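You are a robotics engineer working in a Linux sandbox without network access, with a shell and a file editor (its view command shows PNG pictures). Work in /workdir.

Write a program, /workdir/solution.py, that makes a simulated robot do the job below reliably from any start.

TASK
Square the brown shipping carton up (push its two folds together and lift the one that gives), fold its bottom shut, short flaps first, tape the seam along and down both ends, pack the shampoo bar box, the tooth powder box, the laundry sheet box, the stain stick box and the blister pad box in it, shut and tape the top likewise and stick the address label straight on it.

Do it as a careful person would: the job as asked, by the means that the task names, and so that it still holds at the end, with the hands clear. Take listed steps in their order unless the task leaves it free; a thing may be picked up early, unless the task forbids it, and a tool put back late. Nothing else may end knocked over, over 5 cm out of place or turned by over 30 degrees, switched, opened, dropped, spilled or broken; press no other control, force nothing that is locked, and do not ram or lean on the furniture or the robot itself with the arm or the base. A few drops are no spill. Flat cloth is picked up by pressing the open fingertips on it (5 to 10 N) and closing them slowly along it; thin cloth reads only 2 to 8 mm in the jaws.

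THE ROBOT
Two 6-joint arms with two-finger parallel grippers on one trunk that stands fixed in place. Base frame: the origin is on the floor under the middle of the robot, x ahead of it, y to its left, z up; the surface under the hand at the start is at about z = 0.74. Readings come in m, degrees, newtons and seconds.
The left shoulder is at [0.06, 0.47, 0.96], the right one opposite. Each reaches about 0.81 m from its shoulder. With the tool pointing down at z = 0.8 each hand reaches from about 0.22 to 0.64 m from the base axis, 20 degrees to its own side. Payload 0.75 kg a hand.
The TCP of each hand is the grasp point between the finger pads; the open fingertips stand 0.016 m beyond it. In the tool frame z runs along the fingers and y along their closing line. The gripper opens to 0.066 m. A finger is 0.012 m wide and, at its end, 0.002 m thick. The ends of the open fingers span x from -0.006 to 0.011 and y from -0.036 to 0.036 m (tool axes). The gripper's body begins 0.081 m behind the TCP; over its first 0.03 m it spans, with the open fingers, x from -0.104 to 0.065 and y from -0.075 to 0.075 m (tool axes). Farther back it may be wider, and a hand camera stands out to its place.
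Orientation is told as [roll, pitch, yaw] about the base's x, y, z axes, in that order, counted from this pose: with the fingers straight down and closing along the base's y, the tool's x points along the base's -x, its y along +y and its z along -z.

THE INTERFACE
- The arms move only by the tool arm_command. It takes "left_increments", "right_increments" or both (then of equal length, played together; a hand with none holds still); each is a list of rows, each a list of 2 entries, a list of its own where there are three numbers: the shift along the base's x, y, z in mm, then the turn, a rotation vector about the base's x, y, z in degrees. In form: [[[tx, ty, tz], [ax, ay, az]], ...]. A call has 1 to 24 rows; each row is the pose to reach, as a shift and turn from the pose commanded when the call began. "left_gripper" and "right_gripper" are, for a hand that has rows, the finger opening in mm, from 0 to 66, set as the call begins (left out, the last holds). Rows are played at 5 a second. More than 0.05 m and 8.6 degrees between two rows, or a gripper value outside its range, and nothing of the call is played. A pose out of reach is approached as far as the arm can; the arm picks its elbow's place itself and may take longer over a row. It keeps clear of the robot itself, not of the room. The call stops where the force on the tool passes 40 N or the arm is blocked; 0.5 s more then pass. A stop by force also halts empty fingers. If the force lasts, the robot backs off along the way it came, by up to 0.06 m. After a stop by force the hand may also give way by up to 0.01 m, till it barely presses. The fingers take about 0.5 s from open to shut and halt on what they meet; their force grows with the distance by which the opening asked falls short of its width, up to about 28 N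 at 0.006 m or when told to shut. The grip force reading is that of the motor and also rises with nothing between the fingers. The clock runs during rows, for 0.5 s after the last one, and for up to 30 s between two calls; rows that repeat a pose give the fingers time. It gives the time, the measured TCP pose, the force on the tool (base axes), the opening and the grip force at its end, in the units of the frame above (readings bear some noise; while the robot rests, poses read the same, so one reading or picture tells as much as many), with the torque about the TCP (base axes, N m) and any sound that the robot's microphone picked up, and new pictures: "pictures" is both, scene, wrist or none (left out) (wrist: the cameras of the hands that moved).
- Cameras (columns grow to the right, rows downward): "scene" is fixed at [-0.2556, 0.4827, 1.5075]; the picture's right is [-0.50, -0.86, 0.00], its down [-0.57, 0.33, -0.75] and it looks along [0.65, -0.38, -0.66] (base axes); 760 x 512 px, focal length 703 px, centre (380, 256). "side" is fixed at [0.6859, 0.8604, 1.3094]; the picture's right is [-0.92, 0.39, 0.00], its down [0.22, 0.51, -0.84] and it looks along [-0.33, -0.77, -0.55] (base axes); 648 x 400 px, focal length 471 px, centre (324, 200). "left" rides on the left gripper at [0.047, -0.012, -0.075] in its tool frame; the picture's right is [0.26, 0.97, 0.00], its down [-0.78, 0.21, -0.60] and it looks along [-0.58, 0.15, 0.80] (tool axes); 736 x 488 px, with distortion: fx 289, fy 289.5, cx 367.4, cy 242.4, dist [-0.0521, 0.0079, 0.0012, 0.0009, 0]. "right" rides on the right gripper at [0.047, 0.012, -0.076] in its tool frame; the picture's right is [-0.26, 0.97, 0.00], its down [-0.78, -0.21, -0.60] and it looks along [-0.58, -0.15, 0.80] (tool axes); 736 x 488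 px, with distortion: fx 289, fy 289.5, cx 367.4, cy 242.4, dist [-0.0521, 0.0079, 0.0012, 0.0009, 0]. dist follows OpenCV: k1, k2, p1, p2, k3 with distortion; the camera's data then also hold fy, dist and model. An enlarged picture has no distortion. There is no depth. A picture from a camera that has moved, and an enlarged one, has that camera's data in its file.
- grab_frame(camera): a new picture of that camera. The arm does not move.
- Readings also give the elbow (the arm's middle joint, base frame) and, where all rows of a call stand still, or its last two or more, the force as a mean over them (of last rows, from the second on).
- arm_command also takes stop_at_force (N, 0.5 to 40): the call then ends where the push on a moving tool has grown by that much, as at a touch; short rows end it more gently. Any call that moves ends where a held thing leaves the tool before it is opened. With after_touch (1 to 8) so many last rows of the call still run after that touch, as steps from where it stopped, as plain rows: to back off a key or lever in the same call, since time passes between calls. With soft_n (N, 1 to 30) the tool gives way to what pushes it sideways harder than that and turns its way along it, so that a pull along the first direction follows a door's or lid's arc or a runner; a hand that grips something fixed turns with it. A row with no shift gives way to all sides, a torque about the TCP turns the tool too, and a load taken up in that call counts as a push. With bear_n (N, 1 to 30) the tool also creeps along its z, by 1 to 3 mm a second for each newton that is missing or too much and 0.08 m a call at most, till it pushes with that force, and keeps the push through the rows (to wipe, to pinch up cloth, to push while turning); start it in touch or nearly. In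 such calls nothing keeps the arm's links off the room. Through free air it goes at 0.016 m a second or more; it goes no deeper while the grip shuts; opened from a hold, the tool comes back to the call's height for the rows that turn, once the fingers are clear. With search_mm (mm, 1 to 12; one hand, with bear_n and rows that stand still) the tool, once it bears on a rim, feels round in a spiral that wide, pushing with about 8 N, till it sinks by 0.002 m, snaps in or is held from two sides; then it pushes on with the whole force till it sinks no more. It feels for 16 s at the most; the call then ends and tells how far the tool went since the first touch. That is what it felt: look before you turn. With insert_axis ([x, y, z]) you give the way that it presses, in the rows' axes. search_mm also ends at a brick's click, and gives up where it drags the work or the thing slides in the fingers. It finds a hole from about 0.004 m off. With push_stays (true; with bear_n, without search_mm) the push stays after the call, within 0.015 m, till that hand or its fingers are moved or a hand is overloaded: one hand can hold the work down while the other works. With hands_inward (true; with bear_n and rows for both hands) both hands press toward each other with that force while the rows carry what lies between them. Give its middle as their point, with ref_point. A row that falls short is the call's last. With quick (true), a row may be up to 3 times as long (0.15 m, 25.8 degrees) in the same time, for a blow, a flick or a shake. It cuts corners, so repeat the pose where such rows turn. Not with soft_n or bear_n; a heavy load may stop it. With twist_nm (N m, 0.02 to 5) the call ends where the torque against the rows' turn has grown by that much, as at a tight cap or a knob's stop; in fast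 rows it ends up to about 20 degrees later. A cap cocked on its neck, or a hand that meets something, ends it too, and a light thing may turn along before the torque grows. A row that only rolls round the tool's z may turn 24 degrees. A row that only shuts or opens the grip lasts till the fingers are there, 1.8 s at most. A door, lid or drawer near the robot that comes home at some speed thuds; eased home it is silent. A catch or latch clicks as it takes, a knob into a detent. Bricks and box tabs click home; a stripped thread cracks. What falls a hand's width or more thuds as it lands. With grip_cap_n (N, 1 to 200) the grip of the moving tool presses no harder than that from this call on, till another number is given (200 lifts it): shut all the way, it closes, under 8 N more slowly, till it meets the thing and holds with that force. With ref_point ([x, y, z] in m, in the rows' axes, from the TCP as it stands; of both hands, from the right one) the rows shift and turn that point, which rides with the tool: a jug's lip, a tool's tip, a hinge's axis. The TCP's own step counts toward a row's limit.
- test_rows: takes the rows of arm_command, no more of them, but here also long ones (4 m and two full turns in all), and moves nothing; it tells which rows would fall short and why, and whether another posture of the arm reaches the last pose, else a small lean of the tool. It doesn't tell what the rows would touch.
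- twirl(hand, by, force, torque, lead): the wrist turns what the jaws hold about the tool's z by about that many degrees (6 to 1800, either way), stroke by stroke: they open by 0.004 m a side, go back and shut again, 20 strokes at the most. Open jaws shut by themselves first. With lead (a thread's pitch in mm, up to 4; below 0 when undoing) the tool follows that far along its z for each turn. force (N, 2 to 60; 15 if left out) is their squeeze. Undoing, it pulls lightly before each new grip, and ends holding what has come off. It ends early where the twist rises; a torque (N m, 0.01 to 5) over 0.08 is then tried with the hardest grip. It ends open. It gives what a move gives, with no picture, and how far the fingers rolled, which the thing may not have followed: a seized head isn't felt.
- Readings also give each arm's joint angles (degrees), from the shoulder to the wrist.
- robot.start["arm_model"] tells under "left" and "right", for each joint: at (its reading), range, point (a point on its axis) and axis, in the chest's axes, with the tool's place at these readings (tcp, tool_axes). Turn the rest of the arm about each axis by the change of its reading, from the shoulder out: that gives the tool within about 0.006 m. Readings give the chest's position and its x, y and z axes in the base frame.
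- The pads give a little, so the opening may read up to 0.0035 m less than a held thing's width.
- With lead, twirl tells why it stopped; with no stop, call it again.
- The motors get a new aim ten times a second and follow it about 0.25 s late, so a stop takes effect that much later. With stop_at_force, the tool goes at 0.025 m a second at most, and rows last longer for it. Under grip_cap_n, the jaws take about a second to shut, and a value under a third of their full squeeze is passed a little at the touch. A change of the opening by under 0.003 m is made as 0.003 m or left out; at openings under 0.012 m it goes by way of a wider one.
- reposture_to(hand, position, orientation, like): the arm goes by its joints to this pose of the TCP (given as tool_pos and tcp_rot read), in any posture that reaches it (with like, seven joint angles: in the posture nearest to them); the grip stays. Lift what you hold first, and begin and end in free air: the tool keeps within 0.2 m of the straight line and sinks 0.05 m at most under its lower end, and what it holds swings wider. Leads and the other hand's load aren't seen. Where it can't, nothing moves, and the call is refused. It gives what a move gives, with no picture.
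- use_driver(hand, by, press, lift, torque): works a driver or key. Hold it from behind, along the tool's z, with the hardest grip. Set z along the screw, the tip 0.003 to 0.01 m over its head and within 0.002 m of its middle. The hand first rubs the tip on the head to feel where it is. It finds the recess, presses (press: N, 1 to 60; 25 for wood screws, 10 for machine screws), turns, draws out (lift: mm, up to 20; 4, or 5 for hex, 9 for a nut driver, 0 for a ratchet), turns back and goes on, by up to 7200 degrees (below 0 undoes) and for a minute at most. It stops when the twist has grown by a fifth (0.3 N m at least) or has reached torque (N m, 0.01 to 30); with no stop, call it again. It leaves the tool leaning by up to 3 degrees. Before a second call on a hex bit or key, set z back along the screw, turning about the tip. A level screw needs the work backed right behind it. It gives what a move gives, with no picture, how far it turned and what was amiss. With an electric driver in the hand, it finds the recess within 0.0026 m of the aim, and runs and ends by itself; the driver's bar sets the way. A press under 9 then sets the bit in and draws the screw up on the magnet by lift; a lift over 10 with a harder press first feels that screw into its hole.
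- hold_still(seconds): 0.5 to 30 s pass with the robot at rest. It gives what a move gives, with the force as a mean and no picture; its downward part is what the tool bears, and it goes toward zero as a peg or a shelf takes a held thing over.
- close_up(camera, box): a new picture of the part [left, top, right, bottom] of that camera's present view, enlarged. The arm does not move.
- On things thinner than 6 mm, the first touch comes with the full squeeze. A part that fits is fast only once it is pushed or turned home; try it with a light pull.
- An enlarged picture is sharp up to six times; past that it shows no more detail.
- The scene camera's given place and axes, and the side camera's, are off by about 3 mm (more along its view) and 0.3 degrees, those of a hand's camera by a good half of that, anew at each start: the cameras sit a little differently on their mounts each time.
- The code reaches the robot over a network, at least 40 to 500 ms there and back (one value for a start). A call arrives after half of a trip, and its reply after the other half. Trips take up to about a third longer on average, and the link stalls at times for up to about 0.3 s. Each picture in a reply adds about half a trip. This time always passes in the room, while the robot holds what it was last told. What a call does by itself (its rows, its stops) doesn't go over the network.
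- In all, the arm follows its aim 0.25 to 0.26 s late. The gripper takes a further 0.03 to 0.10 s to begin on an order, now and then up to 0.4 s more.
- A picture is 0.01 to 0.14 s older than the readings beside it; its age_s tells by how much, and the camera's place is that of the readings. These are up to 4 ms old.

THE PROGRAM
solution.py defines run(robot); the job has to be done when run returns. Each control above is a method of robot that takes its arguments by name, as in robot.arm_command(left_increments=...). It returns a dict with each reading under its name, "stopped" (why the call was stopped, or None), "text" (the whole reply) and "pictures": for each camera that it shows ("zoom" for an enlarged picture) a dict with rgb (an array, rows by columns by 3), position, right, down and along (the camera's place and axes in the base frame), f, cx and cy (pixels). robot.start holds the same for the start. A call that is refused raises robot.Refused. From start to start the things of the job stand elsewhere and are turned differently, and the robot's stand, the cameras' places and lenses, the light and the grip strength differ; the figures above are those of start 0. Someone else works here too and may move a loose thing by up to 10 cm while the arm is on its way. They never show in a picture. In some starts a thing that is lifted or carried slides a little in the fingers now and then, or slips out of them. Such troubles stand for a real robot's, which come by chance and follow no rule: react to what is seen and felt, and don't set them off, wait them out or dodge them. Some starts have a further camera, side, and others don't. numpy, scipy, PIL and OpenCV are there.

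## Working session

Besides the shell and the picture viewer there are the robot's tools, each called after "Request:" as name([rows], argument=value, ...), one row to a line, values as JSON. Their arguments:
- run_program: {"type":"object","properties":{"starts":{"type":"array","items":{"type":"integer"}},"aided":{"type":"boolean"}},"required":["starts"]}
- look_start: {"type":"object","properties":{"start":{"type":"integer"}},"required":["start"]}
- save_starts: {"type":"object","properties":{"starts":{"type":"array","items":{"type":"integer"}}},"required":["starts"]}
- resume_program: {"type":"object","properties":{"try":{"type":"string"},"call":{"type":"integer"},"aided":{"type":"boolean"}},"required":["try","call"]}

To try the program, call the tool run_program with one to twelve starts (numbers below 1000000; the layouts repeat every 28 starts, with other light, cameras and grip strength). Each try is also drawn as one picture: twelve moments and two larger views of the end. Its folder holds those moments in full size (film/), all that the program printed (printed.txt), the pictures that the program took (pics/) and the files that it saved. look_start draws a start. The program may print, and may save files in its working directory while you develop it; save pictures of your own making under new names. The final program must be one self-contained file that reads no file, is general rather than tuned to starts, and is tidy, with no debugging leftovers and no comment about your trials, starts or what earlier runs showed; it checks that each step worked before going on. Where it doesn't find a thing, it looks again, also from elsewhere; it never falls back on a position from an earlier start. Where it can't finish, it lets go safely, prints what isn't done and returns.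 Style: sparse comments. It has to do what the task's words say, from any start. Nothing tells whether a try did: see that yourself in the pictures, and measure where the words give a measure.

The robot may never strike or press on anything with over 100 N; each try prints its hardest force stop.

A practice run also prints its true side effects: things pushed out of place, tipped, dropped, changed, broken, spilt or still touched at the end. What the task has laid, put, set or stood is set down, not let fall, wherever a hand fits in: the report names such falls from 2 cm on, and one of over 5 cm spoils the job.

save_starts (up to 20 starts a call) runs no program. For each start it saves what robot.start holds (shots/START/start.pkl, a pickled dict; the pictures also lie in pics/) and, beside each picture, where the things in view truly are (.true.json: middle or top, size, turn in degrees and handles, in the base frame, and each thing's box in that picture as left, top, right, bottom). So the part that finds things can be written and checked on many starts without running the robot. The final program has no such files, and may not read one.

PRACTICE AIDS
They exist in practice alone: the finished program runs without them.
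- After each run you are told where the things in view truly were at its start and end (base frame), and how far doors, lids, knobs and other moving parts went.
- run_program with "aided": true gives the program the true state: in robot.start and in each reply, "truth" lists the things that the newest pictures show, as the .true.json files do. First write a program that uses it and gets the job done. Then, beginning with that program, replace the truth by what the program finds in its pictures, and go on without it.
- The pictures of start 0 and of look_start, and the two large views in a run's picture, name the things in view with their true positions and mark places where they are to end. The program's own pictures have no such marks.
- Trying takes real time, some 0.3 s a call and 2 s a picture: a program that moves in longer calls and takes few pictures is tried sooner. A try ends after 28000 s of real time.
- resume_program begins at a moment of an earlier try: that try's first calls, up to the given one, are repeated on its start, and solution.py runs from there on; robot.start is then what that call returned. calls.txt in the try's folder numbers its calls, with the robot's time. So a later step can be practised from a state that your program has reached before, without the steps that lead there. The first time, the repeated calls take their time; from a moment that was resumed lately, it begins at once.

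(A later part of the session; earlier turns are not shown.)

```bash
cd /workdir; cat src/m_turn.py src/n_pack.py src/o_job.py; cat exp/dev.py exp/once.py
```

```text
def round_corners(pose, corner, dip, out=0.0, up=0.0):
    """Each hand's jaws astride one of two opposite upright edges."""
    way = pose.R @ unit(np.sign(corner))
    return [tip_at(pose @ (side * corner) + side * (out - 0.011) * way + (HALF_LONG - 0.018 + up) * Z,
                   aim(toward(-50 * side, dip), -side * np.cross(Z, way))) for side in (1, -1)]


class Turning(Taping):
    def shove(self, turn=0.0):
        """Bring the carton to the work place, caught by two opposite edges, and turn it half round if `turn` is -180."""
        goal = self.place.yaw + turn
        for _ in range(6):
            start = self.carton.pose
            todo, shift = wrap(goal - start.yaw + 100) - 100, (self.place.p - start.p) * (1, 1, 0)
            if abs(todo) < 7 and norm(shift) < 0.025:
                self.carton = self.carton.but(pose=start.turned(Z, -turn), upper=np.roll(self.carton.upper, 2 * bool(turn)))
                return
            todo += np.clip(todo / 2, -5, 5)
            corners = grid((-1, 1), (-1, 1), [0]) * (LONG / 2 + CARD, SHORT / 2 + CARD, 0)
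            bearings = np.array([heading(start.R @ c) for c in corners])
            turns = np.clip(bearings + todo, 35, 150) - bearings
            k = np.argmin(np.abs(turns - todo) + 1e3 * (np.abs(bearings - 95) > 62) + 0.01 * np.abs(bearings - 90))
            pose = lambda s: start.turned(Z, s * turns[k]).moved(s * shift)
            reached = lambda dip: all(arm.ease(way) > 3 for arm, way in zip(self.arms.values(), zip(*[round_corners(pose(s), corners[k], dip, 0.012, 0.04) for s in (0, 1)])))
            dip = next(filter(reached, (77, 73, 69, 65)), 61)
            at = lambda s, **where: round_corners(pose(s), corners[k], dip, **where)
            self.touch_with((0.0025, 0, 0.016))
            self.swing(*at(0, out=0.012, up=0.05), grip=each(56))
            self.both([at(0, out=0.012), at(0)], speed=0.06)
            self.both([at(s) for s in np.linspace(0, 1, 9)[1:]], speed=0.08)
            self.both([at(1, out=0.012), at(1, out=0.012, up=0.05)], speed=0.1)
            self.see_carton(self.carton.but(pose=pose(0.95)))
        raise Trouble("the carton can't be turned")

    def roll_over(self, start, end, spot, dip):
        """Squeeze the carton's ends between the fingertips and roll it on by a quarter turn. They grip only when nearly square to the card."""
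        def at(pose, out=0.0, up=0.0):
            return [(pose @ tip_at(vec(side * (LONG / 2 + CARD + out), 0.049, spot), hand(90 + 90 * side, dip, 180))).moved(up * Z) for side in (-1, 1)]

        aloft = lambda s: self.carton.but(pose=start.blend(end, s)).resting().pose.moved(0.022 * Z)
        squeeze = lambda pose, force: {"left": force * pose.R[:, 0], "right": -force * pose.R[:, 0]}
        self.touch_with((0.0025, 0, 0.016))
        self.swing(*at(start, 0.025, 0.03), grip=each(42))
        self.move(*at(start, 0.015))
        self.settle(self.left, self.right)
        self.move(*at(start), speed=0.03)
        self.move(push=squeeze(start, 8))
        self.both([at(aloft(0))], speed=0.04)
        self.both([at(aloft(s)) for s in np.linspace(0, 1, 10)[1:]], speed=0.08, turn=30, push=squeeze(end, 8))
        self.both([at(end)], speed=0.03)
        self.move(push=each(0))
        self.both([at(end, 0.018), at(end, 0.025, 0.03)], speed=0.08)

    def lay_over(self):
        lying = self.carton.but(pose=self.place.moved(-0.03 * X).turned(-Y, 90)).resting()
        self.roll_over(self.carton.pose, lying.pose, 0.028, 6)
        self.see_carton(lying)

    def set_upright(self):
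        self.place = level(max(0.38, self.edge.p[0] + 0.07), max(0.02, self.place.p[1]), TABLE, -90)
        upright = Carton(self.place, lower=SHUT).resting()
        self.roll_over(self.carton.pose, upright.pose.turned(-Y, 180), -0.058, -11)
        self.see_carton(upright)
def stowed(carton, box, grip, end, roll):
    """Where the hand sets a box down in the carton: in a corner, leaning by `roll`, or across the others."""
    pose = Pose((0, 0, 0), rot(X, roll) if end else rot(Z, 22))
    body = pose @ grip @ BODY
    low, high = body.min(0), body.max(0)
    along = np.clip(end * (0.105 - box.size[0] / 2 - 0.005 * (end > 0)), -0.108 - low[0], 0.108 - high[0])
    floor = -0.045 if end else -0.01
    return carton.pose @ pose.moved((along, -(low[1] + high[1]) / 2, floor - Block(pose, box.size).corners()[:, 2].min())) @ grip


def by_label(turn, dip, back=0.0, up=0.0):
    """The hand at the label's near end, in the label's frame."""
    return tip_at(vec(-0.039 - back, 0, up), rot(Y, dip) @ turn)


class Packing(Turning):
    def stow(self, box, grip, jaws, end, roll):
        arm = self.left

        def entry():
            inside, (way, side, _) = stowed(self.carton, box, grip, end, roll), self.carton.pose.R.T
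            mouth = inside.moved((0.865 - inside.p[2]) * Z - 0.003 * np.sign(roll) * side)
            overs = [mouth.moved(0.115 * Z).turned(side, -lean).moved(-0.0012 * lean * way * (end > 0)) for lean in range(0, 25, 4)]
            return inside, mouth, next((p for p in overs if arm.chain.solve(p)[1] > 12), overs[-1])

        self.move(arm.drawn_in(arm.goal.moved((0.97 - arm.goal.p[2]) * Z)))
        self.swing(entry()[2])
        self.settle(arm, within=0.002)
        self.glance()
        inside, mouth, over = entry()
        self.move([over, mouth], speed=0.1)
        self.move(inside.moved(0.04 * Z), speed=0.06)
        self.set_down(arm, inside, min(jaws, box.size[1] + 0.013))
        self.move([inside.moved(0.04 * Z), mouth, over], speed=0.12)

    def pack(self, name):
        self.zones = [Block((0, 0, 0), (0.33, 0.33, 0.1)).at(self.place)]
        for _ in range(4):
            self.find_boxes()
            way = self.handy(name, self.boxes[name])
            if way:
                self.pick(self.left, name, *way)
                return self.stow(*way, *STOWAGE[name][2:])
            self.put_aside([name])
        raise Trouble(f"the {name} box can't be taken")

    def take_label(self, spot):
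        """Pinch the label's free end and peel it off. Gives the hand's turn against the label."""
        arm, best = self.right, None
        self.see_label()
        way, blocks = self.label.R[:, 0], [b.at(self.gun) for b in GUN_HULL] + [self.carton.hull()]
        for turn in [rot(Z, yaw) @ hand(0, 0, roll) for yaw in range(-40, 41, 10) for roll in (90, -90)]:
            grasp = self.label @ by_label(turn, 20)
            poses = [grasp, grasp.moved(-0.035 * way), grasp.moved(0.1 * Z - 0.035 * way), spot @ by_label(turn, 25, 0.07), spot @ by_label(turn, 20, 0, 0.1)]
            worth = min(arm.ease(poses), 15, *(1000 * arm.room(p, 0.03, blocks)[0] for p in poses[:2])) - 0.1 * abs(heading(turn[:, 2]))
            if not best or worth > best[0]:
                best = worth, turn, grasp
        _, turn, grasp = best
        arm.point = vec(0.0025, 0, 0.016)
        self.swing(right=grasp.moved(0.1 * Z - 0.035 * way), grip={"right": 30})
        self.move(right=grasp.moved(-0.035 * way))
        self.settle(arm, tries=2)
        self.move(right=grasp, speed=0.04)
        self.move(grip={"right": 0}, rest=4)
        self.move(right=[grasp.moved(0.015 * Z - 0.01 * way), grasp.moved(0.05 * Z - 0.03 * way)], speed=0.035)
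        self.move(right=grasp.moved(0.12 * Z - 0.03 * way), speed=0.06)
        return turn

    def stick_label(self):
        """Lay the label beside the tape, far end first, and dab it down."""
        spot = self.carton.pose @ level(0, -0.04, TOP, 180)
        turn = self.take_label(spot)
        at = lambda back, up, dip: spot @ by_label(turn, dip, back, up)
        dab = lambda u, up=0.0: spot @ tip_at(vec(-u, 0, up), hand(180, 47, 180), -0.0025)
        self.left.point = vec(-0.0025, 0, 0.016)
        self.swing(dab(-0.1, 0.07), at(-0.018, 0.1, 20), grip={"left": 50}, speed=0.12)
        self.settle(self.right)
        self.move(right=[at(-0.018, 0.052, 20), at(-0.012, 0.04, 21), at(-0.005, 0.025, 23), at(0, 0.008, 25)], speed=0.03)
        self.move([dab(-0.045, 0.03), dab(-0.045)], speed=0.06)
        self.move(push={"left": -5 * Z})
        self.move(right=at(0, 0.013, 25), grip={"right": 12}, rest=2)
        self.move(right=at(0.025, 0.013, 25), speed=0.02)
        self.move(right=[at(0.07, 0.03, 25), at(0.15, 0.1, 25)], speed=0.06)
        for u, jaws in ((-0.015, 50), (0.015, 50), (0.045, 50), (0.045, 0), (0.015, 0), (-0.015, 0), (-0.045, 0)):
            self.move(self.left.goal.moved(0.015 * Z), push={"left": 0})
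            self.move(dab(u, 0.015), grip={"left": jaws})
            self.move(dab(u), push={"left": -6 * Z}, speed=0.04)
        self.move(self.left.goal.moved(0.08 * Z), push={"left": 0})
        self.see_carton()
class Job(Packing):
    def __init__(self, robot):
        super().__init__(robot)
        self.gun_place, self.grip = None, HANGING

    def steps(self):
        def closing(side):
            return [(f"fold the {side}'s short flaps", self.fold_short), (f"bend the {side}'s long flaps in", self.break_long),
                    (f"shut the {side}", self.shut_long), (f"tape the {side}'s first half", partial(self.tape_half, -1)),
                    ("turn the carton", partial(self.shove, -180)), (f"tape the {side}'s second half", partial(self.tape_half, 0.02))]

        return [("learn the arms", self.learn_arms), ("find the things", self.survey), ("make room", self.make_room),
                ("square the carton up", self.open_carton), ("stand it on end", self.stand), *closing("bottom"),
                ("lay the carton over", self.lay_over), ("set it upright", self.set_upright),
                *[(f"pack the {name} box", partial(self.pack, name)) for name in STOWAGE], *closing("top"), ("stick the label on", self.stick_label)]

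    def back_off(self):
        """Take the hands away from whatever they touch."""
        self.move(push=each(0), may_stop=True)
        self.move(grip={name: 60 for name, arm in self.arms.items() if not arm.cargo}, rest=2, may_stop=True, grip_cap_n=200)
        self.move(*[[arm.goal.moved(-0.03 * arm.goal.R[:, 2] + 0.01 * Z), arm.goal.moved(-0.05 * arm.goal.R[:, 2] + 0.1 * Z)]
                    for arm in self.arms.values()], speed=0.08, may_stop=True)
        for arm in self.arms.values():
            arm.resume()

    def attempt(self, step):
        """Gives None once the step has worked, else what went wrong last."""
        for _ in range(3):
            try:
                step()
                return None
            except (Trouble, self.robot.Refused) as trouble:
                why = str(trouble)
                self.back_off()
        return why

    def work(self):
        steps = self.steps()
        for k, (_, step) in enumerate(steps):
            why = self.attempt(step)
            if why:
                print(f"Gave up: {why}. Not done:", "; ".join(what for what, _ in steps[k:]))
                return


def run(robot):
    Job(robot).work()
import json, pickle, time, sys, base64, copy, traceback
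from scipy.optimize import least_squares
T0 = time.time()
LOG = open('log.txt', 'w')
HELP, UNTIL, STATES = True, None, {}
def log(*a):
    print(*a, file=LOG, flush=True)
np.set_printoptions(precision=4, suppress=True, linewidth=200)
def r1(v, k=1): return np.round(np.array(v) * k, 1).tolist()
def r0(v, k=1): return np.round(np.array(v) * k).astype(int).tolist()
def caller():
    f = sys._getframe(2)
    while f.f_code.co_name in ('move', 'both', 'swing', 'settle', 'feel', 'unwind', 'carry_gun', '<lambda>', 'watch'): f = f.f_back
    return '%s:%d' % (f.f_code.co_name, f.f_lineno - f.f_code.co_firstlineno)
class Spy:
    def __init__(s, robot): s.r = robot; s.start = robot.start; s.Refused = robot.Refused; s.n = 0; s.truth = {}; s.age = {}; s.last = robot.start; s.note(robot.start)
    def note(s, r):
        for t in r.get('truth') or []:
            k = t['name'].replace('brown shipping carton', 'C').strip(); s.truth[k] = t; s.age[k] = s.n
        if 'left_tool_pos' in r: s.last = r
    def __getattr__(s, name):
        def f(**k):
            r = getattr(s.r, name)(**k); s.n += 1; s.note(r)
            return r
        return f
class Dev(Job):
    def __init__(s, robot):
        spy = Spy(robot)
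        if STATES:
            spy.start = dict(robot.start, pictures={c: spy.grab_frame(camera=c)['pictures'][c] for c in ('scene', 'side')})
        super().__init__(spy); s.truth = s.robot.truth; s.states = {}; s.err = vec(0, 0, 0); s.cases = []; s.k0 = 0
        for name in ('find_flat', 'find_carton', 'find_box', 'find_gun', 'find_label', 'calibrate', 'find_held_gun'): globals()[name] = s.checked(name, globals()[name])
        if STATES: s.thaw(STATES[min(STATES, key=lambda k: norm(s.fixed['scene'].pose.p - k))])
    def freeze(s):
        arms = {h: {k: v for k, v in vars(a).items() if k not in ('chain', 'told', 'q', 'width', 'force')} for h, a in s.arms.items()}
        own = {k: v for k, v in vars(s).items() if k not in ('robot', 'arms', 'left', 'right', 'fixed', 'states', 'cases', 'truth', 'bare')}
        def plain(v):
            if isinstance(v, (Pose, Block, Carton)): return (type(v).__name__, plain(vars(v)))
            if isinstance(v, np.ndarray): return ('arr', v.tolist())
            if isinstance(v, dict): return {k: plain(x) for k, x in v.items()}
            if isinstance(v, (list, tuple)): return [plain(x) for x in v]
            return v.item() if isinstance(v, np.generic) else v
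        bare = base64.b64encode(np.packbits(s.bare)).decode() if hasattr(s, 'bare') else None
        return plain(dict(arms=arms, own=own, n=s.robot.n, truth=s.truth, bare=bare, cam=s.fixed['scene'].pose.p))
    def thaw(s, state):
        def back(v):
            if isinstance(v, tuple):
                if v[0] == 'arr': return np.array(v[1])
                o = object.__new__(globals()[v[0]]); vars(o).update(back(v[1])); return o
            if isinstance(v, dict): return {k: back(x) for k, x in v.items()}
            return [back(x) for x in v] if isinstance(v, list) else v
        state = back(state)
        for h, a in s.arms.items(): vars(a).update(state['arms'][h])
        vars(s).update(state['own']); s.robot.n += state['n']
        if state['bare']: s.bare = np.unpackbits(np.frombuffer(base64.b64decode(state['bare']), np.uint8))[:len(Plan.XS) * len(Plan.YS)].reshape(len(Plan.XS), -1) > 0
        for k, v in state['truth'].items(): s.truth.setdefault(k, v); s.robot.age.setdefault(k, 0)
    def steps(s):
        all = super().steps()
        def wrapped(k, what, step):
            def f():
                s.k0 = k; s.states[s.robot.n] = s.freeze()
                log('==== [%d] %d %s t=%.0f rt=%.0f' % (s.robot.n, k, what, s.robot.last['t'], time.time() - T0)); s.done()
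                try: step()
                except (Trouble, s.robot.Refused) as e:
                    log('!!!! [%d] %s: %s' % (s.robot.n, what, str(e)[:200])); raise
            return f
        return [(what, wrapped(k, what, step)) for k, (what, step) in enumerate(all)][s.k0:UNTIL]
    def show(s, tag='', hands=HANDS):
        r = s.robot.last
        out = '[%d] %s %s' % (s.robot.n, tag, r.get('stopped') or '')
        for h in hands:
            a = s.arms[h]; p = a.pose
            out += ' | %s %s d=%s r=%s F=%s w=%.1f q=%s' % (h[0], r0(p.p, 1000), r1(-a.lag, 1000), r1(rotvec(p.R @ a.goal.R.T)), r0(r[h + '_ft_force']), a.width * 1000, r0(a.q))
        out += ' # ' + s.state()
        if s.right.cargo == 'gun': out += s.t_roller()
        extra = [l for l in r['text'].split('\n') if l and not l.startswith(('left_', 'right_', 'chest', 't:', 'stop', 'truth')) and 'joints allow' not in l]
        if extra: out += ' || ' + ' | '.join(extra)[:200]
        log(out.replace(', ', ' '))
    def move(s, left=None, right=None, **k):
        try: return super().move(left, right, **k)
        finally: s.show(caller(), [h for h, p in zip(HANDS, (left, right)) if p is not None or h in (k.get('grip') or {}) or h in (k.get('push') or {})])
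    def picture(s, *a, **k):
        v = super().picture(*a, **k); v.n = s.robot.n
        return v
    def state(s):
        T = s.truth; end = 'top' if s.k0 > 12 else 'bottom'
        out = 'f=' + '/'.join('%.0f' % T['C %s %s flap' % (k, end)]['now'] if 'C %s %s flap' % (k, end) in T else '?' for k in ('front', 'right', 'back', 'left'))
        if 'C left wall' in T: out += ' c=%.0f' % T['C left wall']['now']
        if 'C' in T: t = T['C']; out += ' C=%s/%d/%d' % (r0(t['centre'], 1000), t['yaw'], t.get('tilt', 0))
        return out
    def true_flat(s):
        th = s.truth
        if 'C' in th and s.robot.age['C'] >= s.robot.n - 6 or 'C left wall' not in th: t = th['C']; F = level(*t['centre'][:2], 0.74, t['yaw'])
        else: t = th['C left wall']; R = rot(Z, heading(t['axis']) + 90); F = Pose(vec(*t['centre'][:2], 0.74) + 0.035 * R[:, 0], R)
        return F @ Pose((0.085, 0, 0))
    def true_carton(s, guess):
        T = {k: t for k, t in s.truth.items() if s.robot.age[k] > s.robot.n - 4}; names = ['front', 'right', 'back', 'left']
        th = next((t['now'] if 'back' not in k else 180 - t['now'] for k, t in T.items() if k.endswith('wall')), s.truth['C left wall']['now'])
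        best = None
        for S in (np.eye(3), rot(Z, 180), rot(X, 180), rot(Y, 180)):
            def make(x): return Carton(Pose(guess.pose.p + x[:3], from_rotvec(x[3:]) @ guess.pose.R @ S), th)
            def res(x):
                c, out = make(x), []
                for k, n in enumerate(names):
                    t = T.get('C' if k == 0 else 'C %s wall' % n)
                    if t: out += list(c.hinge(k) @ vec(0, CARD / 2, -(HALF_SHORT if k % 2 else HALF_LONG)) - t['centre'])
                    for end, w in ((1, 'bottom'), (-1, 'top')):
                        t = T.get('C %s %s flap' % (n, w))
                        if t: out += list(c.hinge(k, end) @ Pose((0, CARD / 2, 0), rot(X, t['now'])) @ vec(0, 0, FLAP / 2) - t['centre'])
                return np.r_[out, x[3:] * 1e-4]
            f = least_squares(res, np.zeros(6), x_scale=[.001] * 3 + [1] * 3, max_nfev=8)
            if best is None or f.cost < best[0].cost: best = f, make(f.x), S
        f, c, S = best
        ang = {e: [s.truth.get('C %s %s flap' % (n, w), {'now': 0})['now'] for n in names] for e, w in ((1, 'bottom'), (-1, 'top'))}
        order = [(0, -1, 0), (1, 0, 0), (0, 1, 0), (-1, 0, 0)]
        perm = [order.index(tuple(np.rint(S @ o).astype(int))) for o in order]; e = int(round(S[2, 2]))
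        return Carton(Pose(c.pose.p, c.pose.R @ S), th if e > 0 else 180 - th, np.array(ang[e])[perm], np.array(ang[-e])[perm])
    def checked(s, name, f):
        def g(views, *a, **k):
            t0 = time.process_time(); got = f(views, *a, **k); dt = time.process_time() - t0
            want, what, T = None, name, s.truth
            if not T: log('  see', name, 'none' if not got else ''); s.keep(name, views, a, k, None); return got
            if name == 'calibrate':
                F = s.true_flat(); s.err = (got[0].p - F.p)
                log('  cal', r1(s.err, 1000), r1(got[0].yaw - F.yaw), 'share %.2f' % got[3], [r1(o) for o in got[1].values()]); s.keep(name, views, (None, a[1]), k, F)
                return got
            if name == 'find_held_gun':
                want = s.true_held(); s.keep(name, views, a, k, want)
                tell = lambda H: '%s/%.0f/%.0f' % (r0(H.p, 1000), np.degrees(np.arctan2(-H.R[0, 0], H.R[2, 0])), np.degrees(np.arcsin(H.R[1, 0])))
                e = got and want and a[0].R @ (got @ ROLLER - want @ ROLLER)
                log('  see held', got and tell(got), 'true', want and tell(want), 'roller err', got and want and r0(e, 1000), '%.1fs' % dt)
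                return want if HELP and want and (not got or norm(e) > 0.015) else got
            if name == 'find_flat': want = s.true_flat()
            if name == 'find_carton': want = s.true_carton(a[0])
            if name == 'find_gun' and 'red tape gun' in T: t = T['red tape gun']; want = level(*t['centre'], t['yaw'])
            if name == 'find_label' and 'address label' in T: t = T['address label']; want = level(*t['centre'], t['yaw'] + 90)
            if name == 'find_box':
                what = k.get('name') or a[0]; t = T.get(what + ' box'); near = a[1] if len(a) > 1 else None
                if t: want = Block(level(*t['centre'], t['yaw'] + (180 if near and abs(wrap(t['yaw'] - near.pose.yaw)) > 90 else 0)), BOXES[what][1])
            s.keep(name, views, a[:2], k, want)
            if want is None: log('  see', what, 'no truth', bool(got)); return got
            want = copy.copy(want); P = lambda o: getattr(o, 'pose', o)
            if isinstance(want, Pose): want = want.moved(s.err)
            else: want.pose = want.pose.moved(s.err)
            out = '  see %s %s/%.0f ' % (what, r0(P(want).p, 1000), P(want).yaw); bad = not got
            if got:
                d, turn = P(got).p - P(want).p, wrap(P(got).yaw - P(want).yaw, 180 if name == 'find_box' else 360)
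                out += 'err %s/%.1f' % (r1(d, 1000), turn); bad = norm(d) > 0.015 or abs(turn) > 8
                if name == 'find_carton': out += ' corner %.0f(%.0f) flaps %s(%s)' % (got.corner, want.corner, r0(got.upper), r0(want.upper))
            log(out, 'BAD' if got and bad else 'NONE' if bad else '', '%.1fs' % dt)
            return want if bad and HELP and (name != 'find_carton' or norm(rotvec(want.pose.R.T @ a[0].pose.R) * (abs(a[0].pose.R[2]) < 0.5)) < 15) else got
        return g
    def keep(s, name, views, a, k, want):
        def plain(v):
            if isinstance(v, (Pose, Block, Carton)): return (type(v).__name__, {k: plain(x) for k, x in vars(v).items()})
            return [plain(x) for x in v] if isinstance(v, (list, tuple)) else v
        meta = [{k: plain(x) for k, x in vars(v).items() if k in ('n', 'name', 'pose', 'slack', 'table', 'hidden', 'q', 'mount')} for v in views]
        s.cases.append(dict(f=name, step=s.k0, views=meta, a=plain(a), k=k, want=plain(want), err=s.err, truth=dict(s.truth)))
    def done(s):
        pickle.dump(s.states, open('states.pkl', 'wb')); pickle.dump(s.cases, open('cases.pkl', 'wb'))
    def t_roller(s):
        g = s.truth.get('red tape gun')
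        if not g or s.robot.age['red tape gun'] < s.robot.n or not s.carton: return ''
        H = s.true_held(); L = s.carton.pose.inv() @ s.right.pose @ H
        return ' held=%s/%.0f/%.0f roller=%s' % (r0(H.p, 1000), np.degrees(np.arctan2(-H.R[0, 0], H.R[2, 0])), np.degrees(np.arcsin(H.R[1, 0])), r0(L @ ROLLER - TOP * Z, 1000))
    def true_held(s):
        g = s.truth.get('red tape gun')
        if not g or s.robot.age['red tape gun'] < s.robot.n - 4: return None
        P = s.right.pose; c = P.inv() @ (np.array(g['centre']) + s.err); a = P.R.T @ unit(np.array(g['centre']) - g['handles'][0])
        dip, side = np.degrees(np.arctan2(-a[0], a[2])), np.degrees(np.arcsin(a[1])) - 9.9
        return Pose(c, aim(toward(0, dip), Y).T @ rot(Z, side))
def run(robot):
    d = Dev(robot)
    try: d.work()
    except Exception: log(traceback.format_exc()); print('CRASH')
    finally: d.states[d.robot.n] = d.freeze(); d.done(); log('end', d.robot.n, d.robot.last['t'], time.time() - T0)
def attempt(s, step):
    for _ in range(3 if s.k0 < 3 or 12 < s.k0 < 18 else 1):
        try: step(); return None
        except (Trouble, s.robot.Refused) as e:
            why = str(e)[:60]; s.look(hands=()); s.back_off()
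    return why
Dev.attempt = attempt
```

```bash
cd /workdir; ls runs | tail -8; ls runs/062* | head -20; cat tools/ev.sh tools/st.sh; tools/ev.sh 062 2>&1 | cut -c1-220 | head -50
```

```text
061_start4
061_start9
062_start1
062_start19
062_start2
062_start22
062_start3
062_start5
runs/062_start1:
calls.txt
cases.pkl
film
film.png
log.txt
pics
printed.txt
solution.py
states.pkl

runs/062_start19:
calls.txt
cases.pkl
film
film.png
log.txt
pics
printed.txt
solution.py
#!/bin/bash
# ev.sh RUN [STARTS]: the steps, troubles and bad sightings
cd /workdir; r=$1; shift; for d in $(if [ $# = 0 ]; then ls -d runs/$(printf %03d $r)_start*; else for s in $@; do echo runs/$(printf %03d $r)_start$s; done; fi); do echo "--- $d"; 
awk '/^====/{step=$2" "$3" "$(NF-1)" "$NF; steps=steps" "$3; next} /^!!!!|BAD|NONE|Error|^  File|^end|^  cal|^NOTE/{print "   ("step")", $0} END{print "   steps:" steps}' $d/log.txt | sed -e 's/(the readings are.*//' -e 's/; the commanded.*//' -e 's/, / /g' | cut -c1-${W:-170}; done
#!/bin/bash
# st.sh RUN START STEP [width] [sed]: the log of a step
cd /workdir; awk -v k=$3 '/^====/{on=($3==k)} on' runs/$(printf %03d $1)_start$2/log.txt | sed -e 's/stopped in row \([0-9]* (.\).*measured one/STOP \1/' -e 's/ r=\[[^]]*\]//g' -e 's/ q=\[[^]]*\]//g' -e 's/  */ /g' -e "${5:-s/# f=[^ ]* c=[0-9]* C=[^/]*[^ ]*//}" | cut -c1-${4:-200}
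--- runs/050_start9
   steps:
```

```bash
cd /workdir; cat tools/mock.py tools/mockall.sh tools/sub.py; nproc; free -g
```

```text
"""Kinematic dry run of src/: python3 tools/mock.py START..."""
exec(open('/workdir/tools/lib.py').read())
VERB=os.environ.get('V')
def r0(v, k=1): return np.round(np.array(v) * k).astype(int).tolist()
def caller():
    f = sys._getframe(2); sw=False
    while f.f_code.co_name in ('move', 'both', 'swing', 'settle', 'feel', 'unwind', 'carry_gun', '<lambda>', '<listcomp>','watch','command'):
        sw|=f.f_code.co_name=='swing'; f = f.f_back
    return '%s:%d' % (f.f_code.co_name, f.f_lineno - f.f_code.co_firstlineno),sw
class Robot:
    class Refused(Exception): pass
    def __init__(s,n): s.start=start(n); s.t=0; s.n=0
    def arm_command(s,**a):
        s.n+=1; s.t+=0.2*len(a.get('left_increments') or a['right_increments'])+0.7
        return dict(text='',heard='rip')
WORLD=json.load(open('/workdir/tools/world.json'))
real_command,real_read=Arm.command,Arm.read
def read(arm,reply):
    if 'left_tool_pos' in reply: return real_read(arm,reply)
    arm.q=arm.aim.copy()
Arm.read=read
def command(arm,pose):
    before=arm.aim.copy(); out=real_command(arm,pose); job.check(arm,pose,before); return out
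Arm.command=command
class Sim(Job):
    def __init__(s,n):
        super().__init__(Robot(n)); s.n=n; s.said={}; s.low={}
    def note(s,tag,what,value,text=''):
        k=(tag,what)
        if k not in s.said or value<s.said[k][0]: s.said[k]=(value,text)
    def check(s,arm,pose,before):
        tag,sw=caller(); tag+=arm.name[0]; carry=sys._getframe(4).f_code.co_name=='carry_gun' or sys._getframe(5).f_code.co_name=='carry_gun'; sw|=carry; tag+='c'*carry
        q,m=arm.chain.solve(pose,arm.aim)
        if m<2: s.note(tag,'limit',m,r0(q))
        if q[4]<6: s.note(tag,'straight',q[4],r0(q))
        if np.abs(arm.aim-before).max()>30: s.note(tag,'jump',-np.abs(arm.aim-before).max(),r0(before)+r0(arm.aim))
        pts=lambda a,p,q: np.vstack([np.linspace(*a.chain.links(q)[0][[4,2]],6),p@np.vstack([BODY,fingers(a.width),*[b.corners() for b in a.held]])])
        P=pts(arm,pose,q); R=np.r_[[0.035]*6,np.zeros(len(P)-6)]
        if arm.cargo=='gun' and not tag.startswith('take') and not (tag.startswith('put') and not carry):
            G=np.vstack([b.at(pose@s.grip).corners() for b in GUN_HULL]); P=np.vstack([P,G]); R=np.r_[R,np.zeros(len(G))]
        things={'platform':[PLATFORM],**{k[:2]:[b] for k,b in s.boxes.items()}}
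        if s.gun and not tag.startswith(('take_gun','put_gun')): things['gun']=[b.at(s.gun) for b in GUN_HULL]
        if s.label and not tag.startswith('take_label'): things['feeder']=[FEEDER.at(s.label)]
        if s.carton and (sw or tag.startswith(('pick','put_','take'))): things['carton']=s.carton.blocks()
        for k,bs in things.items():
            if tag.startswith(('pick','nudge','put_aside','set_down')) and len(k)==2 and not sw: continue
            d=min((b.distance(P)-R).min() for b in bs)
            if d<0.004: s.note(tag,k,d*1000)
        if P[6:6+len(BODY),2].min()<TABLE+0.004: s.note(tag,'table',1000*(P[6:6+len(BODY),2].min()-TABLE))
        o=s.left if arm is s.right else s.right; Q=pts(o,o.goal,o.aim)
        d=(np.linalg.norm(P[:,None]-Q,axis=2)-R[:,None]-np.r_[[0.035]*6,np.zeros(len(Q)-6)]).min()
        if d<0.025: s.note(tag,'arms',d*1000)
        if s.carton and not tag.startswith(('pick','put_','take','set_down','nudge')):
            for p in P[P[:,2]<TABLE+0.09]:
                k=tuple(r0((p-s.place.p)[:2]/0.03)); s.low[k]=min(s.low.get(k,9),p[2]-TABLE)
    def move(s,left=None,right=None,**k):
        ok=super().move(left,right,**k); tag=caller()[0]
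        for h,w in (k.get('grip') or {}).items():
            s.arms[h].width=w/1000
            if w==0 and tag.startswith('pick'): s.arms[h].width=sys._getframe(1).f_locals['box'].size[1]
            if w==0 and tag.startswith('take_gun'): s.arms[h].width=0.02
        return ok
    def feel(s,*arms,first=0.006,**k): s.move(**{a.name:a.goal.moved(-first*Z) for a in arms}); return True
    def picture(s,name,*a,**k): s.robot.t+=0.5; s.robot.n+=1; return None
    def learn_arms(s): s.flat=flat_of(s.n)@Pose((0.085,0,0))
    def survey(s):
        th=truth(s.n); w=WORLD[str(s.n%28)]
        s.edge=level(w['edge'],0,TABLE,0); s.gun=level(*w['gun'][:2],GUN_LEVEL,w['gun'][2]); t=th['address label']; s.label=level(*t['centre'],t['yaw']+90)
        s.boxes={k:Block(level(*th[k+' box']['centre'],th[k+' box']['yaw']),BOXES[k][1]) for k in BOXES}
        P=Plan.spots(TABLE); s.bare=(P[...,0]>w['edge'])&(P[...,1]<max(b.pose.p[1] for b in s.boxes.values())+0.08)
        for b in s.boxes.values(): s.bare&=b.distance(P)>0.01
        s.swing(*[Pose((*p, 1.03), hand(0, 90)) for p in ((0.48, 0.28), (0.46, -0.42))])
    def nudge(s,box):
        super().nudge(box); k=next(k for k,b in s.boxes.items() if b is box); s.events.append('nudge '+k[:2])
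        out=heading(box.pose.p-s.left.chain.shoulder); skew=wrap(box.pose.yaw-out,180); pose=level(*box.pose.p,out+skew)
        s.boxes[k]=Block(pose.turned(Z,-np.sign(skew)*38,pose@vec(-box.size[0]/3,0,0)),box.size)
    def pick(s,arm,name,*a):
        if caller()[0].startswith('put_aside') or sys._getframe(1).f_code.co_name=='put_aside': s.events.append(arm.name[0]+':'+name[:2])
        return super().pick(arm,name,*a)
    def drag(s,f,g): s.events.append('drag%s/%d'%(r0((g.p-f.p)[:2],100),g.yaw-f.yaw)); super().drag(f,g)
    def back_off(s): raise SystemExit
    def attempt(s,step):
        t=s.robot.t
        try: step()
        except Trouble as e: return str(e)
        if VERB: print('  %s %.0fs'%(getattr(step,'func',step).__name__,s.robot.t-t))
find_flat=lambda v: job.flat
find_carton=lambda v,g,**k: g
find_box=lambda v,name,near=None,mask=1: near
find_held_gun=lambda v,tool,g: g
find_gun=find_label=lambda v,near=None: near
if __name__=='__main__':
  for n in map(int,sys.argv[1:]):
    job=Sim(n); job.events=[]; t0=time.time(); job.work()
    print('==',n,'place',r0(job.place.p[:2],100),'berth',r0(job.berth.p[:2],100),*job.events,'| calls',job.robot.n,'t %.0f'%job.robot.t,'cpu %.0f'%(time.time()-t0))
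    print('   ','; '.join('%s %s %.0f%s'%(*k,v[0],' %s'%v[1] if VERB and v[1] else '') for k,v in job.said.items()),flush=True)
    if os.environ.get('LOW'):
        for i in range(8,-9,-1): print('%3d'%(3*i),' '.join('%2d'%(1000*job.low[i,j]) if (i,j) in job.low else ' .' for j in range(14,-15,-1)))
#!/bin/bash
cd /workdir; export OMP_NUM_THREADS=1 OPENBLAS_NUM_THREADS=1
(python tools/mock.py $(seq 0 2 27) > /tmp/a.txt 2>&1 &  python tools/mock.py $(seq 1 2 27) > /tmp/b.txt 2>&1; wait); cat /tmp/a.txt /tmp/b.txt | sed -e 's/| calls.*//' -e 's/roll_over:[0-9]*r gun 4;\?//g' | grep -v '^ *$' | cut -c1-${1:-500}
def sub(p,*pairs):
    p='/workdir/'+p; s=open(p).read()
    for a,b in zip(pairs[::2],pairs[1::2]):
        assert s.count(a)==1,(p,s.count(a),a)
        s=s.replace(a,b)
    open(p,'w').write(s)
def between(p,a,b,new):
    p='/workdir/'+p; s=open(p).read(); i=s.index(a); j=s.index(b,i) if b else len(s)
    open(p,'w').write(s[:i]+new+s[j:])
2
               total        used        free      shared  buff/cache   available
Mem:               3           0           3           0           0           3
Swap:              0           0           0
```

```bash
cd /workdir; tools/ev.sh 62 2>&1 | cut -c1-200 | head -60; cat runs/062_start5/printed.txt | head
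```

```text
--- runs/062_start1
   ([0] 0 t=0 rt=0)   cal [-6.5 0.7 0.0] -0.1 share 0.50 [[-0.6 -0.1 -0.2 1.2 2.6 -0.0] [0.0 -0.6 0.1 0.4 0.8 -1.3]]
   ([24] 2 t=38 rt=119) !!!! [30] make room: the jaws missed the shampoo bar box
   ([35] 2 t=67 rt=190) !!!! [38] make room: the shampoo bar box is not where it was
   ([43] 2 t=79 rt=225) !!!! [46] make room: the shampoo bar box is not where it was
   ([43] 2 t=79 rt=225) end 51 91.5 261.31137323379517
   steps: 0 1 2 2 2
--- runs/062_start19
   ([0] 0 t=0 rt=0)   cal [-3.5 2.3 0.0] -0.0 share 0.70 [[-0.1 -0.4 -0.1 0.1 0.7 -0.5] [-0.1 -1.0 0.3 0.9 -0.6 -0.3]]
   ([25] 2 t=28 rt=88) !!!! [32] make room: the jaws missed the laundry sheet box
   ([37] 2 t=52 rt=145)   see laundry sheet [678 399 755]/-79 err [-27.3 19.1 0.0]/-89.5 BAD 0.2s
   ([37] 2 t=52 rt=145) !!!! [40] make room: the laundry sheet box is not where it was
   ([45] 2 t=61 rt=169)   see laundry sheet [678 399 755]/-79 err [-27.2 18.9 0.0]/-89.3 BAD 0.2s
   ([45] 2 t=61 rt=169) !!!! [48] make room: the laundry sheet box is not where it was
   ([45] 2 t=61 rt=169) end 53 68.7 193.89393544197083
   steps: 0 1 2 2 2
--- runs/062_start2
   ([0] 0 t=0 rt=0)   cal [1.7 1.0 0.0] -0.5 share 0.49 [[-1.0 -0.4 0.3 3.2 -1.9 1.6] [1.4 -0.4 -0.2 -3.4 -0.8 2.1]]
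   ([24] 2 t=24 rt=84) !!!! [29] make room: the jaws missed the laundry sheet box
   ([34] 2 t=45 rt=137) !!!! [37] make room: the laundry sheet box is not where it was
   ([42] 2 t=54 rt=164) !!!! [45] make room: the laundry sheet box is not where it was
   ([42] 2 t=54 rt=164) end 50 62.1 190.17243671417236
   steps: 0 1 2 2 2
--- runs/062_start22
   ([0] 0 t=0 rt=0)   cal [1.3 2.5 0.0] -0.4 share 0.63 [[1.1 -0.3 0.1 -2.8 -1.6 1.7] [-0.0 -0.4 -0.4 0.9 -0.8 5.2]]
   ([25] 2 t=29 rt=99) !!!! [43] make room: the jaws missed the stain stick box
   ([48] 2 t=79 rt=229) !!!! [51] make room: the stain stick box is not where it was
   ([56] 2 t=88 rt=258) !!!! [59] make room: the stain stick box is not where it was
   ([56] 2 t=88 rt=258) end 64 97.9 286.829270362854
   steps: 0 1 2 2 2
--- runs/062_start3
   ([0] 0 t=0 rt=0)   cal [-1.2 -4.3 0.0] -0.6 share 0.69 [[1.2 -0.5 -0.1 -1.2 -1.5 6.3] [-0.9 -0.7 -0.2 0.4 1.5 0.6]]
   ([16] 1 t=14 rt=58)   see find_label [562 -484 815]/0  NONE 0.3s
   ([16] 1 t=14 rt=58)   see laundry sheet [354 420 755]/-60 err [-13.1 31.5 35.0]/-88.2 BAD 0.3s
   ([25] 2 t=24 rt=89) !!!! [61] make room: the arms were stopped: out of reach
   ([66] 2 t=93 rt=287) !!!! [69] make room: the arms were stopped: out of reach
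   ([74] 2 t=102 rt=309) !!!! [77] make room: the arms were stopped: out of reach
   ([74] 2 t=102 rt=309) end 82 110.2 331.3648087978363
   steps: 0 1 2 2 2
--- runs/062_start5
   ([0] 0 t=0 rt=0)   cal [-1.3 -1.5 0.0] -0.3 share 0.59 [[-0.3 -0.5 -0.2 2.4 -0.8 1.9] [-2.1 -1.1 0.4 5.1 0.8 2.2]]
   ([25] 2 t=26 rt=94) !!!! [44] make room: the arms were stopped: stopped in row 3 (left hand): the held thing left the tool
   ([49] 2 t=73 rt=222)   see blister pad [551 201 753]/172  NONE 0.2s
   ([164] 8 t=265 rt=862)   see find_gun [404 -328 769]/11  NONE 0.7s
   ([234] 10 t=373 rt=1298)   see find_gun [404 -326 769]/11  NONE 0.7s
   ([397] 16 t=614 rt=2136)   File "solution.py" line 1942 in run
   ([397] 16 t=614 rt=2136)   File "solution.py" line 1759 in work
   ([397] 16 t=614 rt=2136)   File "solution.py" line 1949 in attempt
   ([397] 16 t=614 rt=2136)   File "solution.py" line 1831 in f
   ([397] 16 t=614 rt=2136)   File "solution.py" line 1668 in pack
   ([397] 16 t=614 rt=2136) KeyError: 'stain stick'
   ([397] 16 t=614 rt=2136) end 401 618.1 2148.7889926433563
   steps: 0 1 2 2 3 4 5 6 7 8 9 10 11 12 13 14 15 16
CRASH
```

```bash
cd /workdir; tools/st.sh 62 5 16 230 | head -50; cat tools/cases.py; cat tools/ckpt.py
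```

```text
==== [397] 16 pack the stain stick box t=614 rt=2136
[400] find_boxes:4 | l [332 328 1042] d=[2.4 -2.3 2.4] F=[5 -4 2] w=65.9 
 see laundry sheet [364, 309, 755]/123 err [1.0, -1.8, 0.0]/0.3 0.1s
Traceback (most recent call last):
 File "solution.py", line 1942, in run
 try: d.work()
 ~~~~~~^^
 File "solution.py", line 1759, in work
 why = self.attempt(step)
 File "solution.py", line 1949, in attempt
 try: step(); return None
 ~~~~^^
 File "solution.py", line 1831, in f
 try: step()
 ~~~~^^
 File "solution.py", line 1668, in pack
 way = self.handy(name, self.boxes[name])
 ~~~~~~~~~~^^^^^^
KeyError: 'stain stick'

end 401 618.1 2148.7889926433563
"""Replays finder calls of runs: cases(RUNS) yields dicts with views, a, k, want."""
exec(open('/workdir/tools/lib.py').read())
def r0(v,k=1): return np.round(np.array(v)*k).astype(int).tolist()
def back(v):
    if isinstance(v,tuple) and v and v[0] in('Pose','Block','Carton'):
        o=object.__new__(globals()[v[0]]); vars(o).update({k:back(x) for k,x in v[1].items()}); return o
    return [back(x) for x in v] if isinstance(v,list) else v
def cases(runs,f=None):
    for r in runs:
        for d in sorted(glob.glob('/workdir/runs/%03d_start%s'%((r,'*') if isinstance(r,int) else r))):
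            if not os.path.exists(d+'/cases.pkl'): continue
            calls=[int(l.split()[0]) for l in open(d+'/calls.txt') if 'grab' in l or 'close' in l]
            pics=[p for p in sorted(glob.glob(d+'/pics/*.png'),key=lambda p:int(os.path.basename(p).split('_')[0])) if '/000_' not in p]
            where=dict(zip(calls[::-1],pics[::-1])); cache={}
            for i,c in enumerate(pickle.load(open(d+'/cases.pkl','rb'))):
                if f and c['f']!=f: continue
                def views(c=c,where=where,cache=cache):
                    out=[]
                    for m in c['views']:
                        key=m['n'],tuple(np.round(m['table'])),m['slack']
                        if key not in cache:
                            if len(cache)>20: cache.clear()
                            v=load(where[m['n']]); vars(v).update({k:back(x) if k in('pose','mount') else x for k,x in m.items()}); v.path=where[m['n']]; cache[key]=v
                        out.append(cache[key])
                    return out
                want=back(c['want'])
                if want is not None and c['f'] not in('find_held_gun','calibrate'):
                    if isinstance(want,Pose): want=want.moved(c['err'])
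                    else: want.pose=want.pose.moved(c['err'])
                yield dict(c,views=views,a=back(c['a']),want=want,tag='%s#%d s%d'%(d.split('/')[-1].replace('_start','/'),i,c['step']))
P=lambda o:getattr(o,'pose',o)
def judge(c,got):
    w=c['want']
    if w is None: return 'notruth' if not got else 'notruth found %s'%r0(P(got).p,1000),0
    if not got: return 'NONE',99
    d,t=P(got).p-P(w).p,wrap(P(got).yaw-P(w).yaw,180 if c['f']=='find_box' else 360)
    return '%s/%.0f'%(r0(d,1000),t),max(1000*norm(d),1.5*abs(t))
def show(c,got,blocks,cols=3,scale=0.6,kinds=False,crop=None,path='/workdir/view/m.png'):
    imgs=[]
    for v in c['views']():
        for img in [v.rgb[...,::-1].copy()]+([PAL[v.kinds]] if kinds else []):
            if c['want'] is not None: draw(v,blocks(c['want']),img,(0,255,0))
            if got: draw(v,blocks(got),img,(255,0,255))
            if crop:
                p=P(c['want'] or got).p; px=v.project(p); h=int(crop*v.f[0]/max(v.depth(p),0.05))+5
                if v.depth(p)<0 or (px<0).any() or (px>v.size).any(): continue
                img=cv2.resize(cv2.getRectSubPix(img,(2*h,2*h),tuple(map(float,px))),(300,300),interpolation=cv2.INTER_CUBIC)
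            imgs.append(img)
    tile(imgs,cols,path,1 if crop else scale)
if __name__=='__main__':
    f=sys.argv[1]; errs=[]; t0=time.time()
    for c in cases([int(r) if r.isdigit() else (int(r.split('/')[0]),r.split('/')[1]) for r in sys.argv[2:]],f):
        got=globals()[f](c['views'](),*c['a'],**c['k']); s,e=judge(c,got)
        if c['want'] is not None: errs.append(e)
        if e>float(os.environ.get('E',7)): print(c['tag'],c['k'].get('name') or (c['a'][0] if f=='find_box' else ''),len(c['views']()),s)
    print(f,len(errs),'median %.1f'%np.median(errs),'p90 %.1f'%np.percentile(errs,90),'%.0fs'%(time.time()-t0))
"""ckpt.py RUN START CALL [...] -> exp/state.py"""
import sys,pickle,glob
a=list(map(int,sys.argv[1:])); out={}
for r,s,c in zip(a[::3],a[1::3],a[2::3]):
    d=glob.glob('/workdir/runs/%03d_start%d*'%(r,s))[0]
    st=pickle.load(open(d+'/states.pkl','rb'))
    k=max(n for n in st if n<=c); x=st[k]; x['n']=c; out[tuple(x['cam'][1])]=x; print(d,k)
open('/workdir/exp/state.py','w').write('STATES = %r\n'%out)
```

```bash
cd /workdir; tools/st.sh 62 5 2 250 | head -34; tools/st.sh 62 22 2 250 | head -24
```

```text
==== [25] 2 make room t=26 rt=94
[26] pick:6 | l [272 454 876] d=[0.8 1.2 -0.4] F=[5 -1 -1] w=65.9 
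[27] pick:7 | l [271 453 876] d=[-0.3 0.0 0.1] F=[5 0 0] w=65.9 
 see tooth powder [271, 451, 758]/14 err [4.7, -1.3, 0.0]/-0.6 0.0s
[29] pick:12 | l [275 450 811] d=[-0.8 -0.4 -0.3] F=[1 0 3] w=65.9 
[30] pick:14 | l [275 449 766] d=[-0.7 -0.8 -0.5] F=[2 0 4] w=65.9 
[31] pick:15 | l [274 449 764] d=[-1.0 -0.8 -1.8] F=[-2 -1 1] w=44.3 
[32] pick:20 | l [276 449 820] d=[0.2 -1.4 -0.7] F=[0 0 -6] w=44.3 
[33] put_aside:9 | l [472 560 821] d=[-0.2 0.2 -0.1] F=[-7 -1 -2] w=44.3 
[34] set_down:1 | l [472 560 778] d=[0.4 0.2 0.4] F=[1 1 2] w=44.3 
[35] set_down:5 | l [473 560 766] d=[0.6 0.4 0.2] F=[0 1 2] w=44.3 
[36] set_down:7 | l [472 560 766] d=[0.4 0.5 -0.2] F=[1 0 3] w=65.9 
[37] put_aside:12 | l [472 560 906] d=[0.3 0.0 -0.0] F=[1 -1 -5] w=65.9 
[38] pick:6 | l [567 109 855] d=[-0.8 -1.5 1.1] F=[-6 6 2] w=65.9 
[39] pick:7 | l [568 110 853] d=[0.3 0.4 -0.8] F=[1 -3 2] w=65.9 
 see stain stick [635, 81, 756]/31 err [-2.2, -3.2, 0.0]/0.1 0.2s
[41] pick:12 | l [605 93 807] d=[0.2 0.7 0.6] F=[-8 7 3] w=65.9 
[42] pick:14 | l [633 84 774] d=[0.9 0.0 0.9] F=[-9 8 4] w=65.9 
[43] pick:15 | l [634 84 775] d=[2.4 -0.4 2.6] F=[-7 6 4] w=40.5 
[44] pick:20 STOP 3 (l | l [632 86 830] d=[-0.0 -0.0 -0.0] F=[1 -2 0] w=11.8 
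!!!! [44] make room: the arms were stopped: STOP 3 (l
[47] back_off:2 | l [633 86 830] d=[0.1 0.7 -0.4] F=[11 -9 -4] w=0.0 | r [463 -422 1030] d=[0.4 -0.0 -0.9] F=[-6 0 0] w=65.9 
[48] back_off:3 | r [463 -422 1029] d=[0.6 -0.1 -1.4] F=[-7 -2 -3] w=60.1 
[49] back_off:4 | l [597 98 961] d=[-1.7 2.7 -4.6] F=[2 -1 -5] w=0.0 | r [462 -422 1179] d=[-0.9 -0.0 -1.7] F=[-11 -2 -9] w=60.1 
==== [49] 2 make room t=73 rt=222
[51] pick:6 | l [552 195 882] d=[-0.4 -4.3 11.4] F=[-12 6 -1] w=65.9 
[52] pick:7 | l [552 200 875] d=[0.2 0.7 4.2] F=[2 -1 2] w=65.9 
 see blister pad [551, 201, 753]/172 NONE 0.2s
[54] pick:12 | l [550 202 813] d=[-0.6 0.2 6.6] F=[2 -1 3] w=65.9 
[55] pick:13 | l [551 202 806] d=[0.1 0.1 0.2] F=[2 -2 2] w=65.9 
[56] pick:14 | l [551 202 761] d=[-0.2 0.7 0.2] F=[1 0 3] w=65.9 
[57] pick:15 | l [550 202 761] d=[-0.3 1.0 -0.3] F=[-6 2 6] w=47.0 
[58] pick:20 | l [552 201 819] d=[1.8 -0.5 2.5] F=[3 0 -6] w=47.0 
[59] put_aside:9 | l [492 339 823] d=[0.2 -1.2 6.9] F=[9 -4 -4] w=47.0 
==== [25] 2 make room t=29 rt=99
[26] pick:6 | l [436 283 873] d=[1.1 0.1 1.5] F=[8 -3 -1] w=66.1 
[27] pick:7 | l [434 282 869] d=[-0.9 -0.3 -1.6] F=[2 0 4] w=66.1 
 see laundry sheet [434, 283, 755]/92 err [-0.1, -2.3, 0.0]/-0.6 0.0s
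[29] pick:12 | l [432 279 805] d=[-1.8 -1.1 -1.0] F=[2 0 3] w=66.1 
[30] pick:13 | l [435 280 807] d=[0.5 -0.6 0.8] F=[-6 3 2] w=66.1 
[31] pick:14 | l [435 281 761] d=[0.6 0.4 -0.5] F=[2 0 2] w=66.1 
[32] pick:15 | l [435 281 760] d=[0.6 0.5 -0.9] F=[1 -1 6] w=51.0 
[33] pick:20 | l [434 282 815] d=[-0.0 1.6 -0.9] F=[0 1 -7] w=51.0 
[34] put_aside:9 | l [482 481 816] d=[1.9 0.5 0.1] F=[2 0 -1] w=51.0 
[35] set_down:1 | l [480 481 772] d=[0.2 0.5 -0.9] F=[1 -2 2] w=51.0 
[36] set_down:5 | l [480 481 760] d=[-0.4 0.5 -1.4] F=[-1 -1 3] w=51.3 
[37] set_down:7 | l [480 481 760] d=[-0.3 1.0 -1.5] F=[0 0 2] w=66.1 
[38] put_aside:12 | l [481 482 900] d=[0.6 2.1 -0.6] F=[0 1 -5] w=66.1 
[39] pick:6 | l [614 223 865] d=[0.6 -0.4 1.0] F=[-7 1 2] w=66.1 
 see stain stick [669, 176, 756]/-72 err [0.7, -0.8, 0.0]/-0.2 0.0s
[41] pick:12 | l [641 202 811] d=[-1.3 0.4 0.3] F=[-10 4 2] w=62.1 
[42] pick:14 | l [661 187 774] d=[0.2 0.4 0.0] F=[-12 4 3] w=62.1 
[43] pick:15 | l [662 186 774] d=[0.8 -0.8 0.1] F=[-9 3 2] w=0.0 
!!!! [43] make room: the jaws missed the stain stick box
[46] back_off:2 | l [662 186 774] d=[0.8 -0.9 0.1] F=[-9 2 2] w=0.0 | r [461 -422 1029] d=[1.3 -1.8 -0.7] F=[-1 0 0] w=66.1 
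[47] back_off:3 | l [662 186 774] d=[0.9 -0.6 0.1] F=[-1 0 0] w=60.3 | r [461 -422 1029] d=[0.9 -1.6 -0.6] F=[-3 0 -2] w=60.0 
[48] back_off:4 | l [637 205 914] d=[-0.4 -0.5 0.2] F=[1 1 -5] w=60.3 | r [459 -422 1178] d=[-0.8 -1.9 -1.7] F=[-10 -1 -8] w=60.0 
==== [48] 2 make room t=79 rt=229
```

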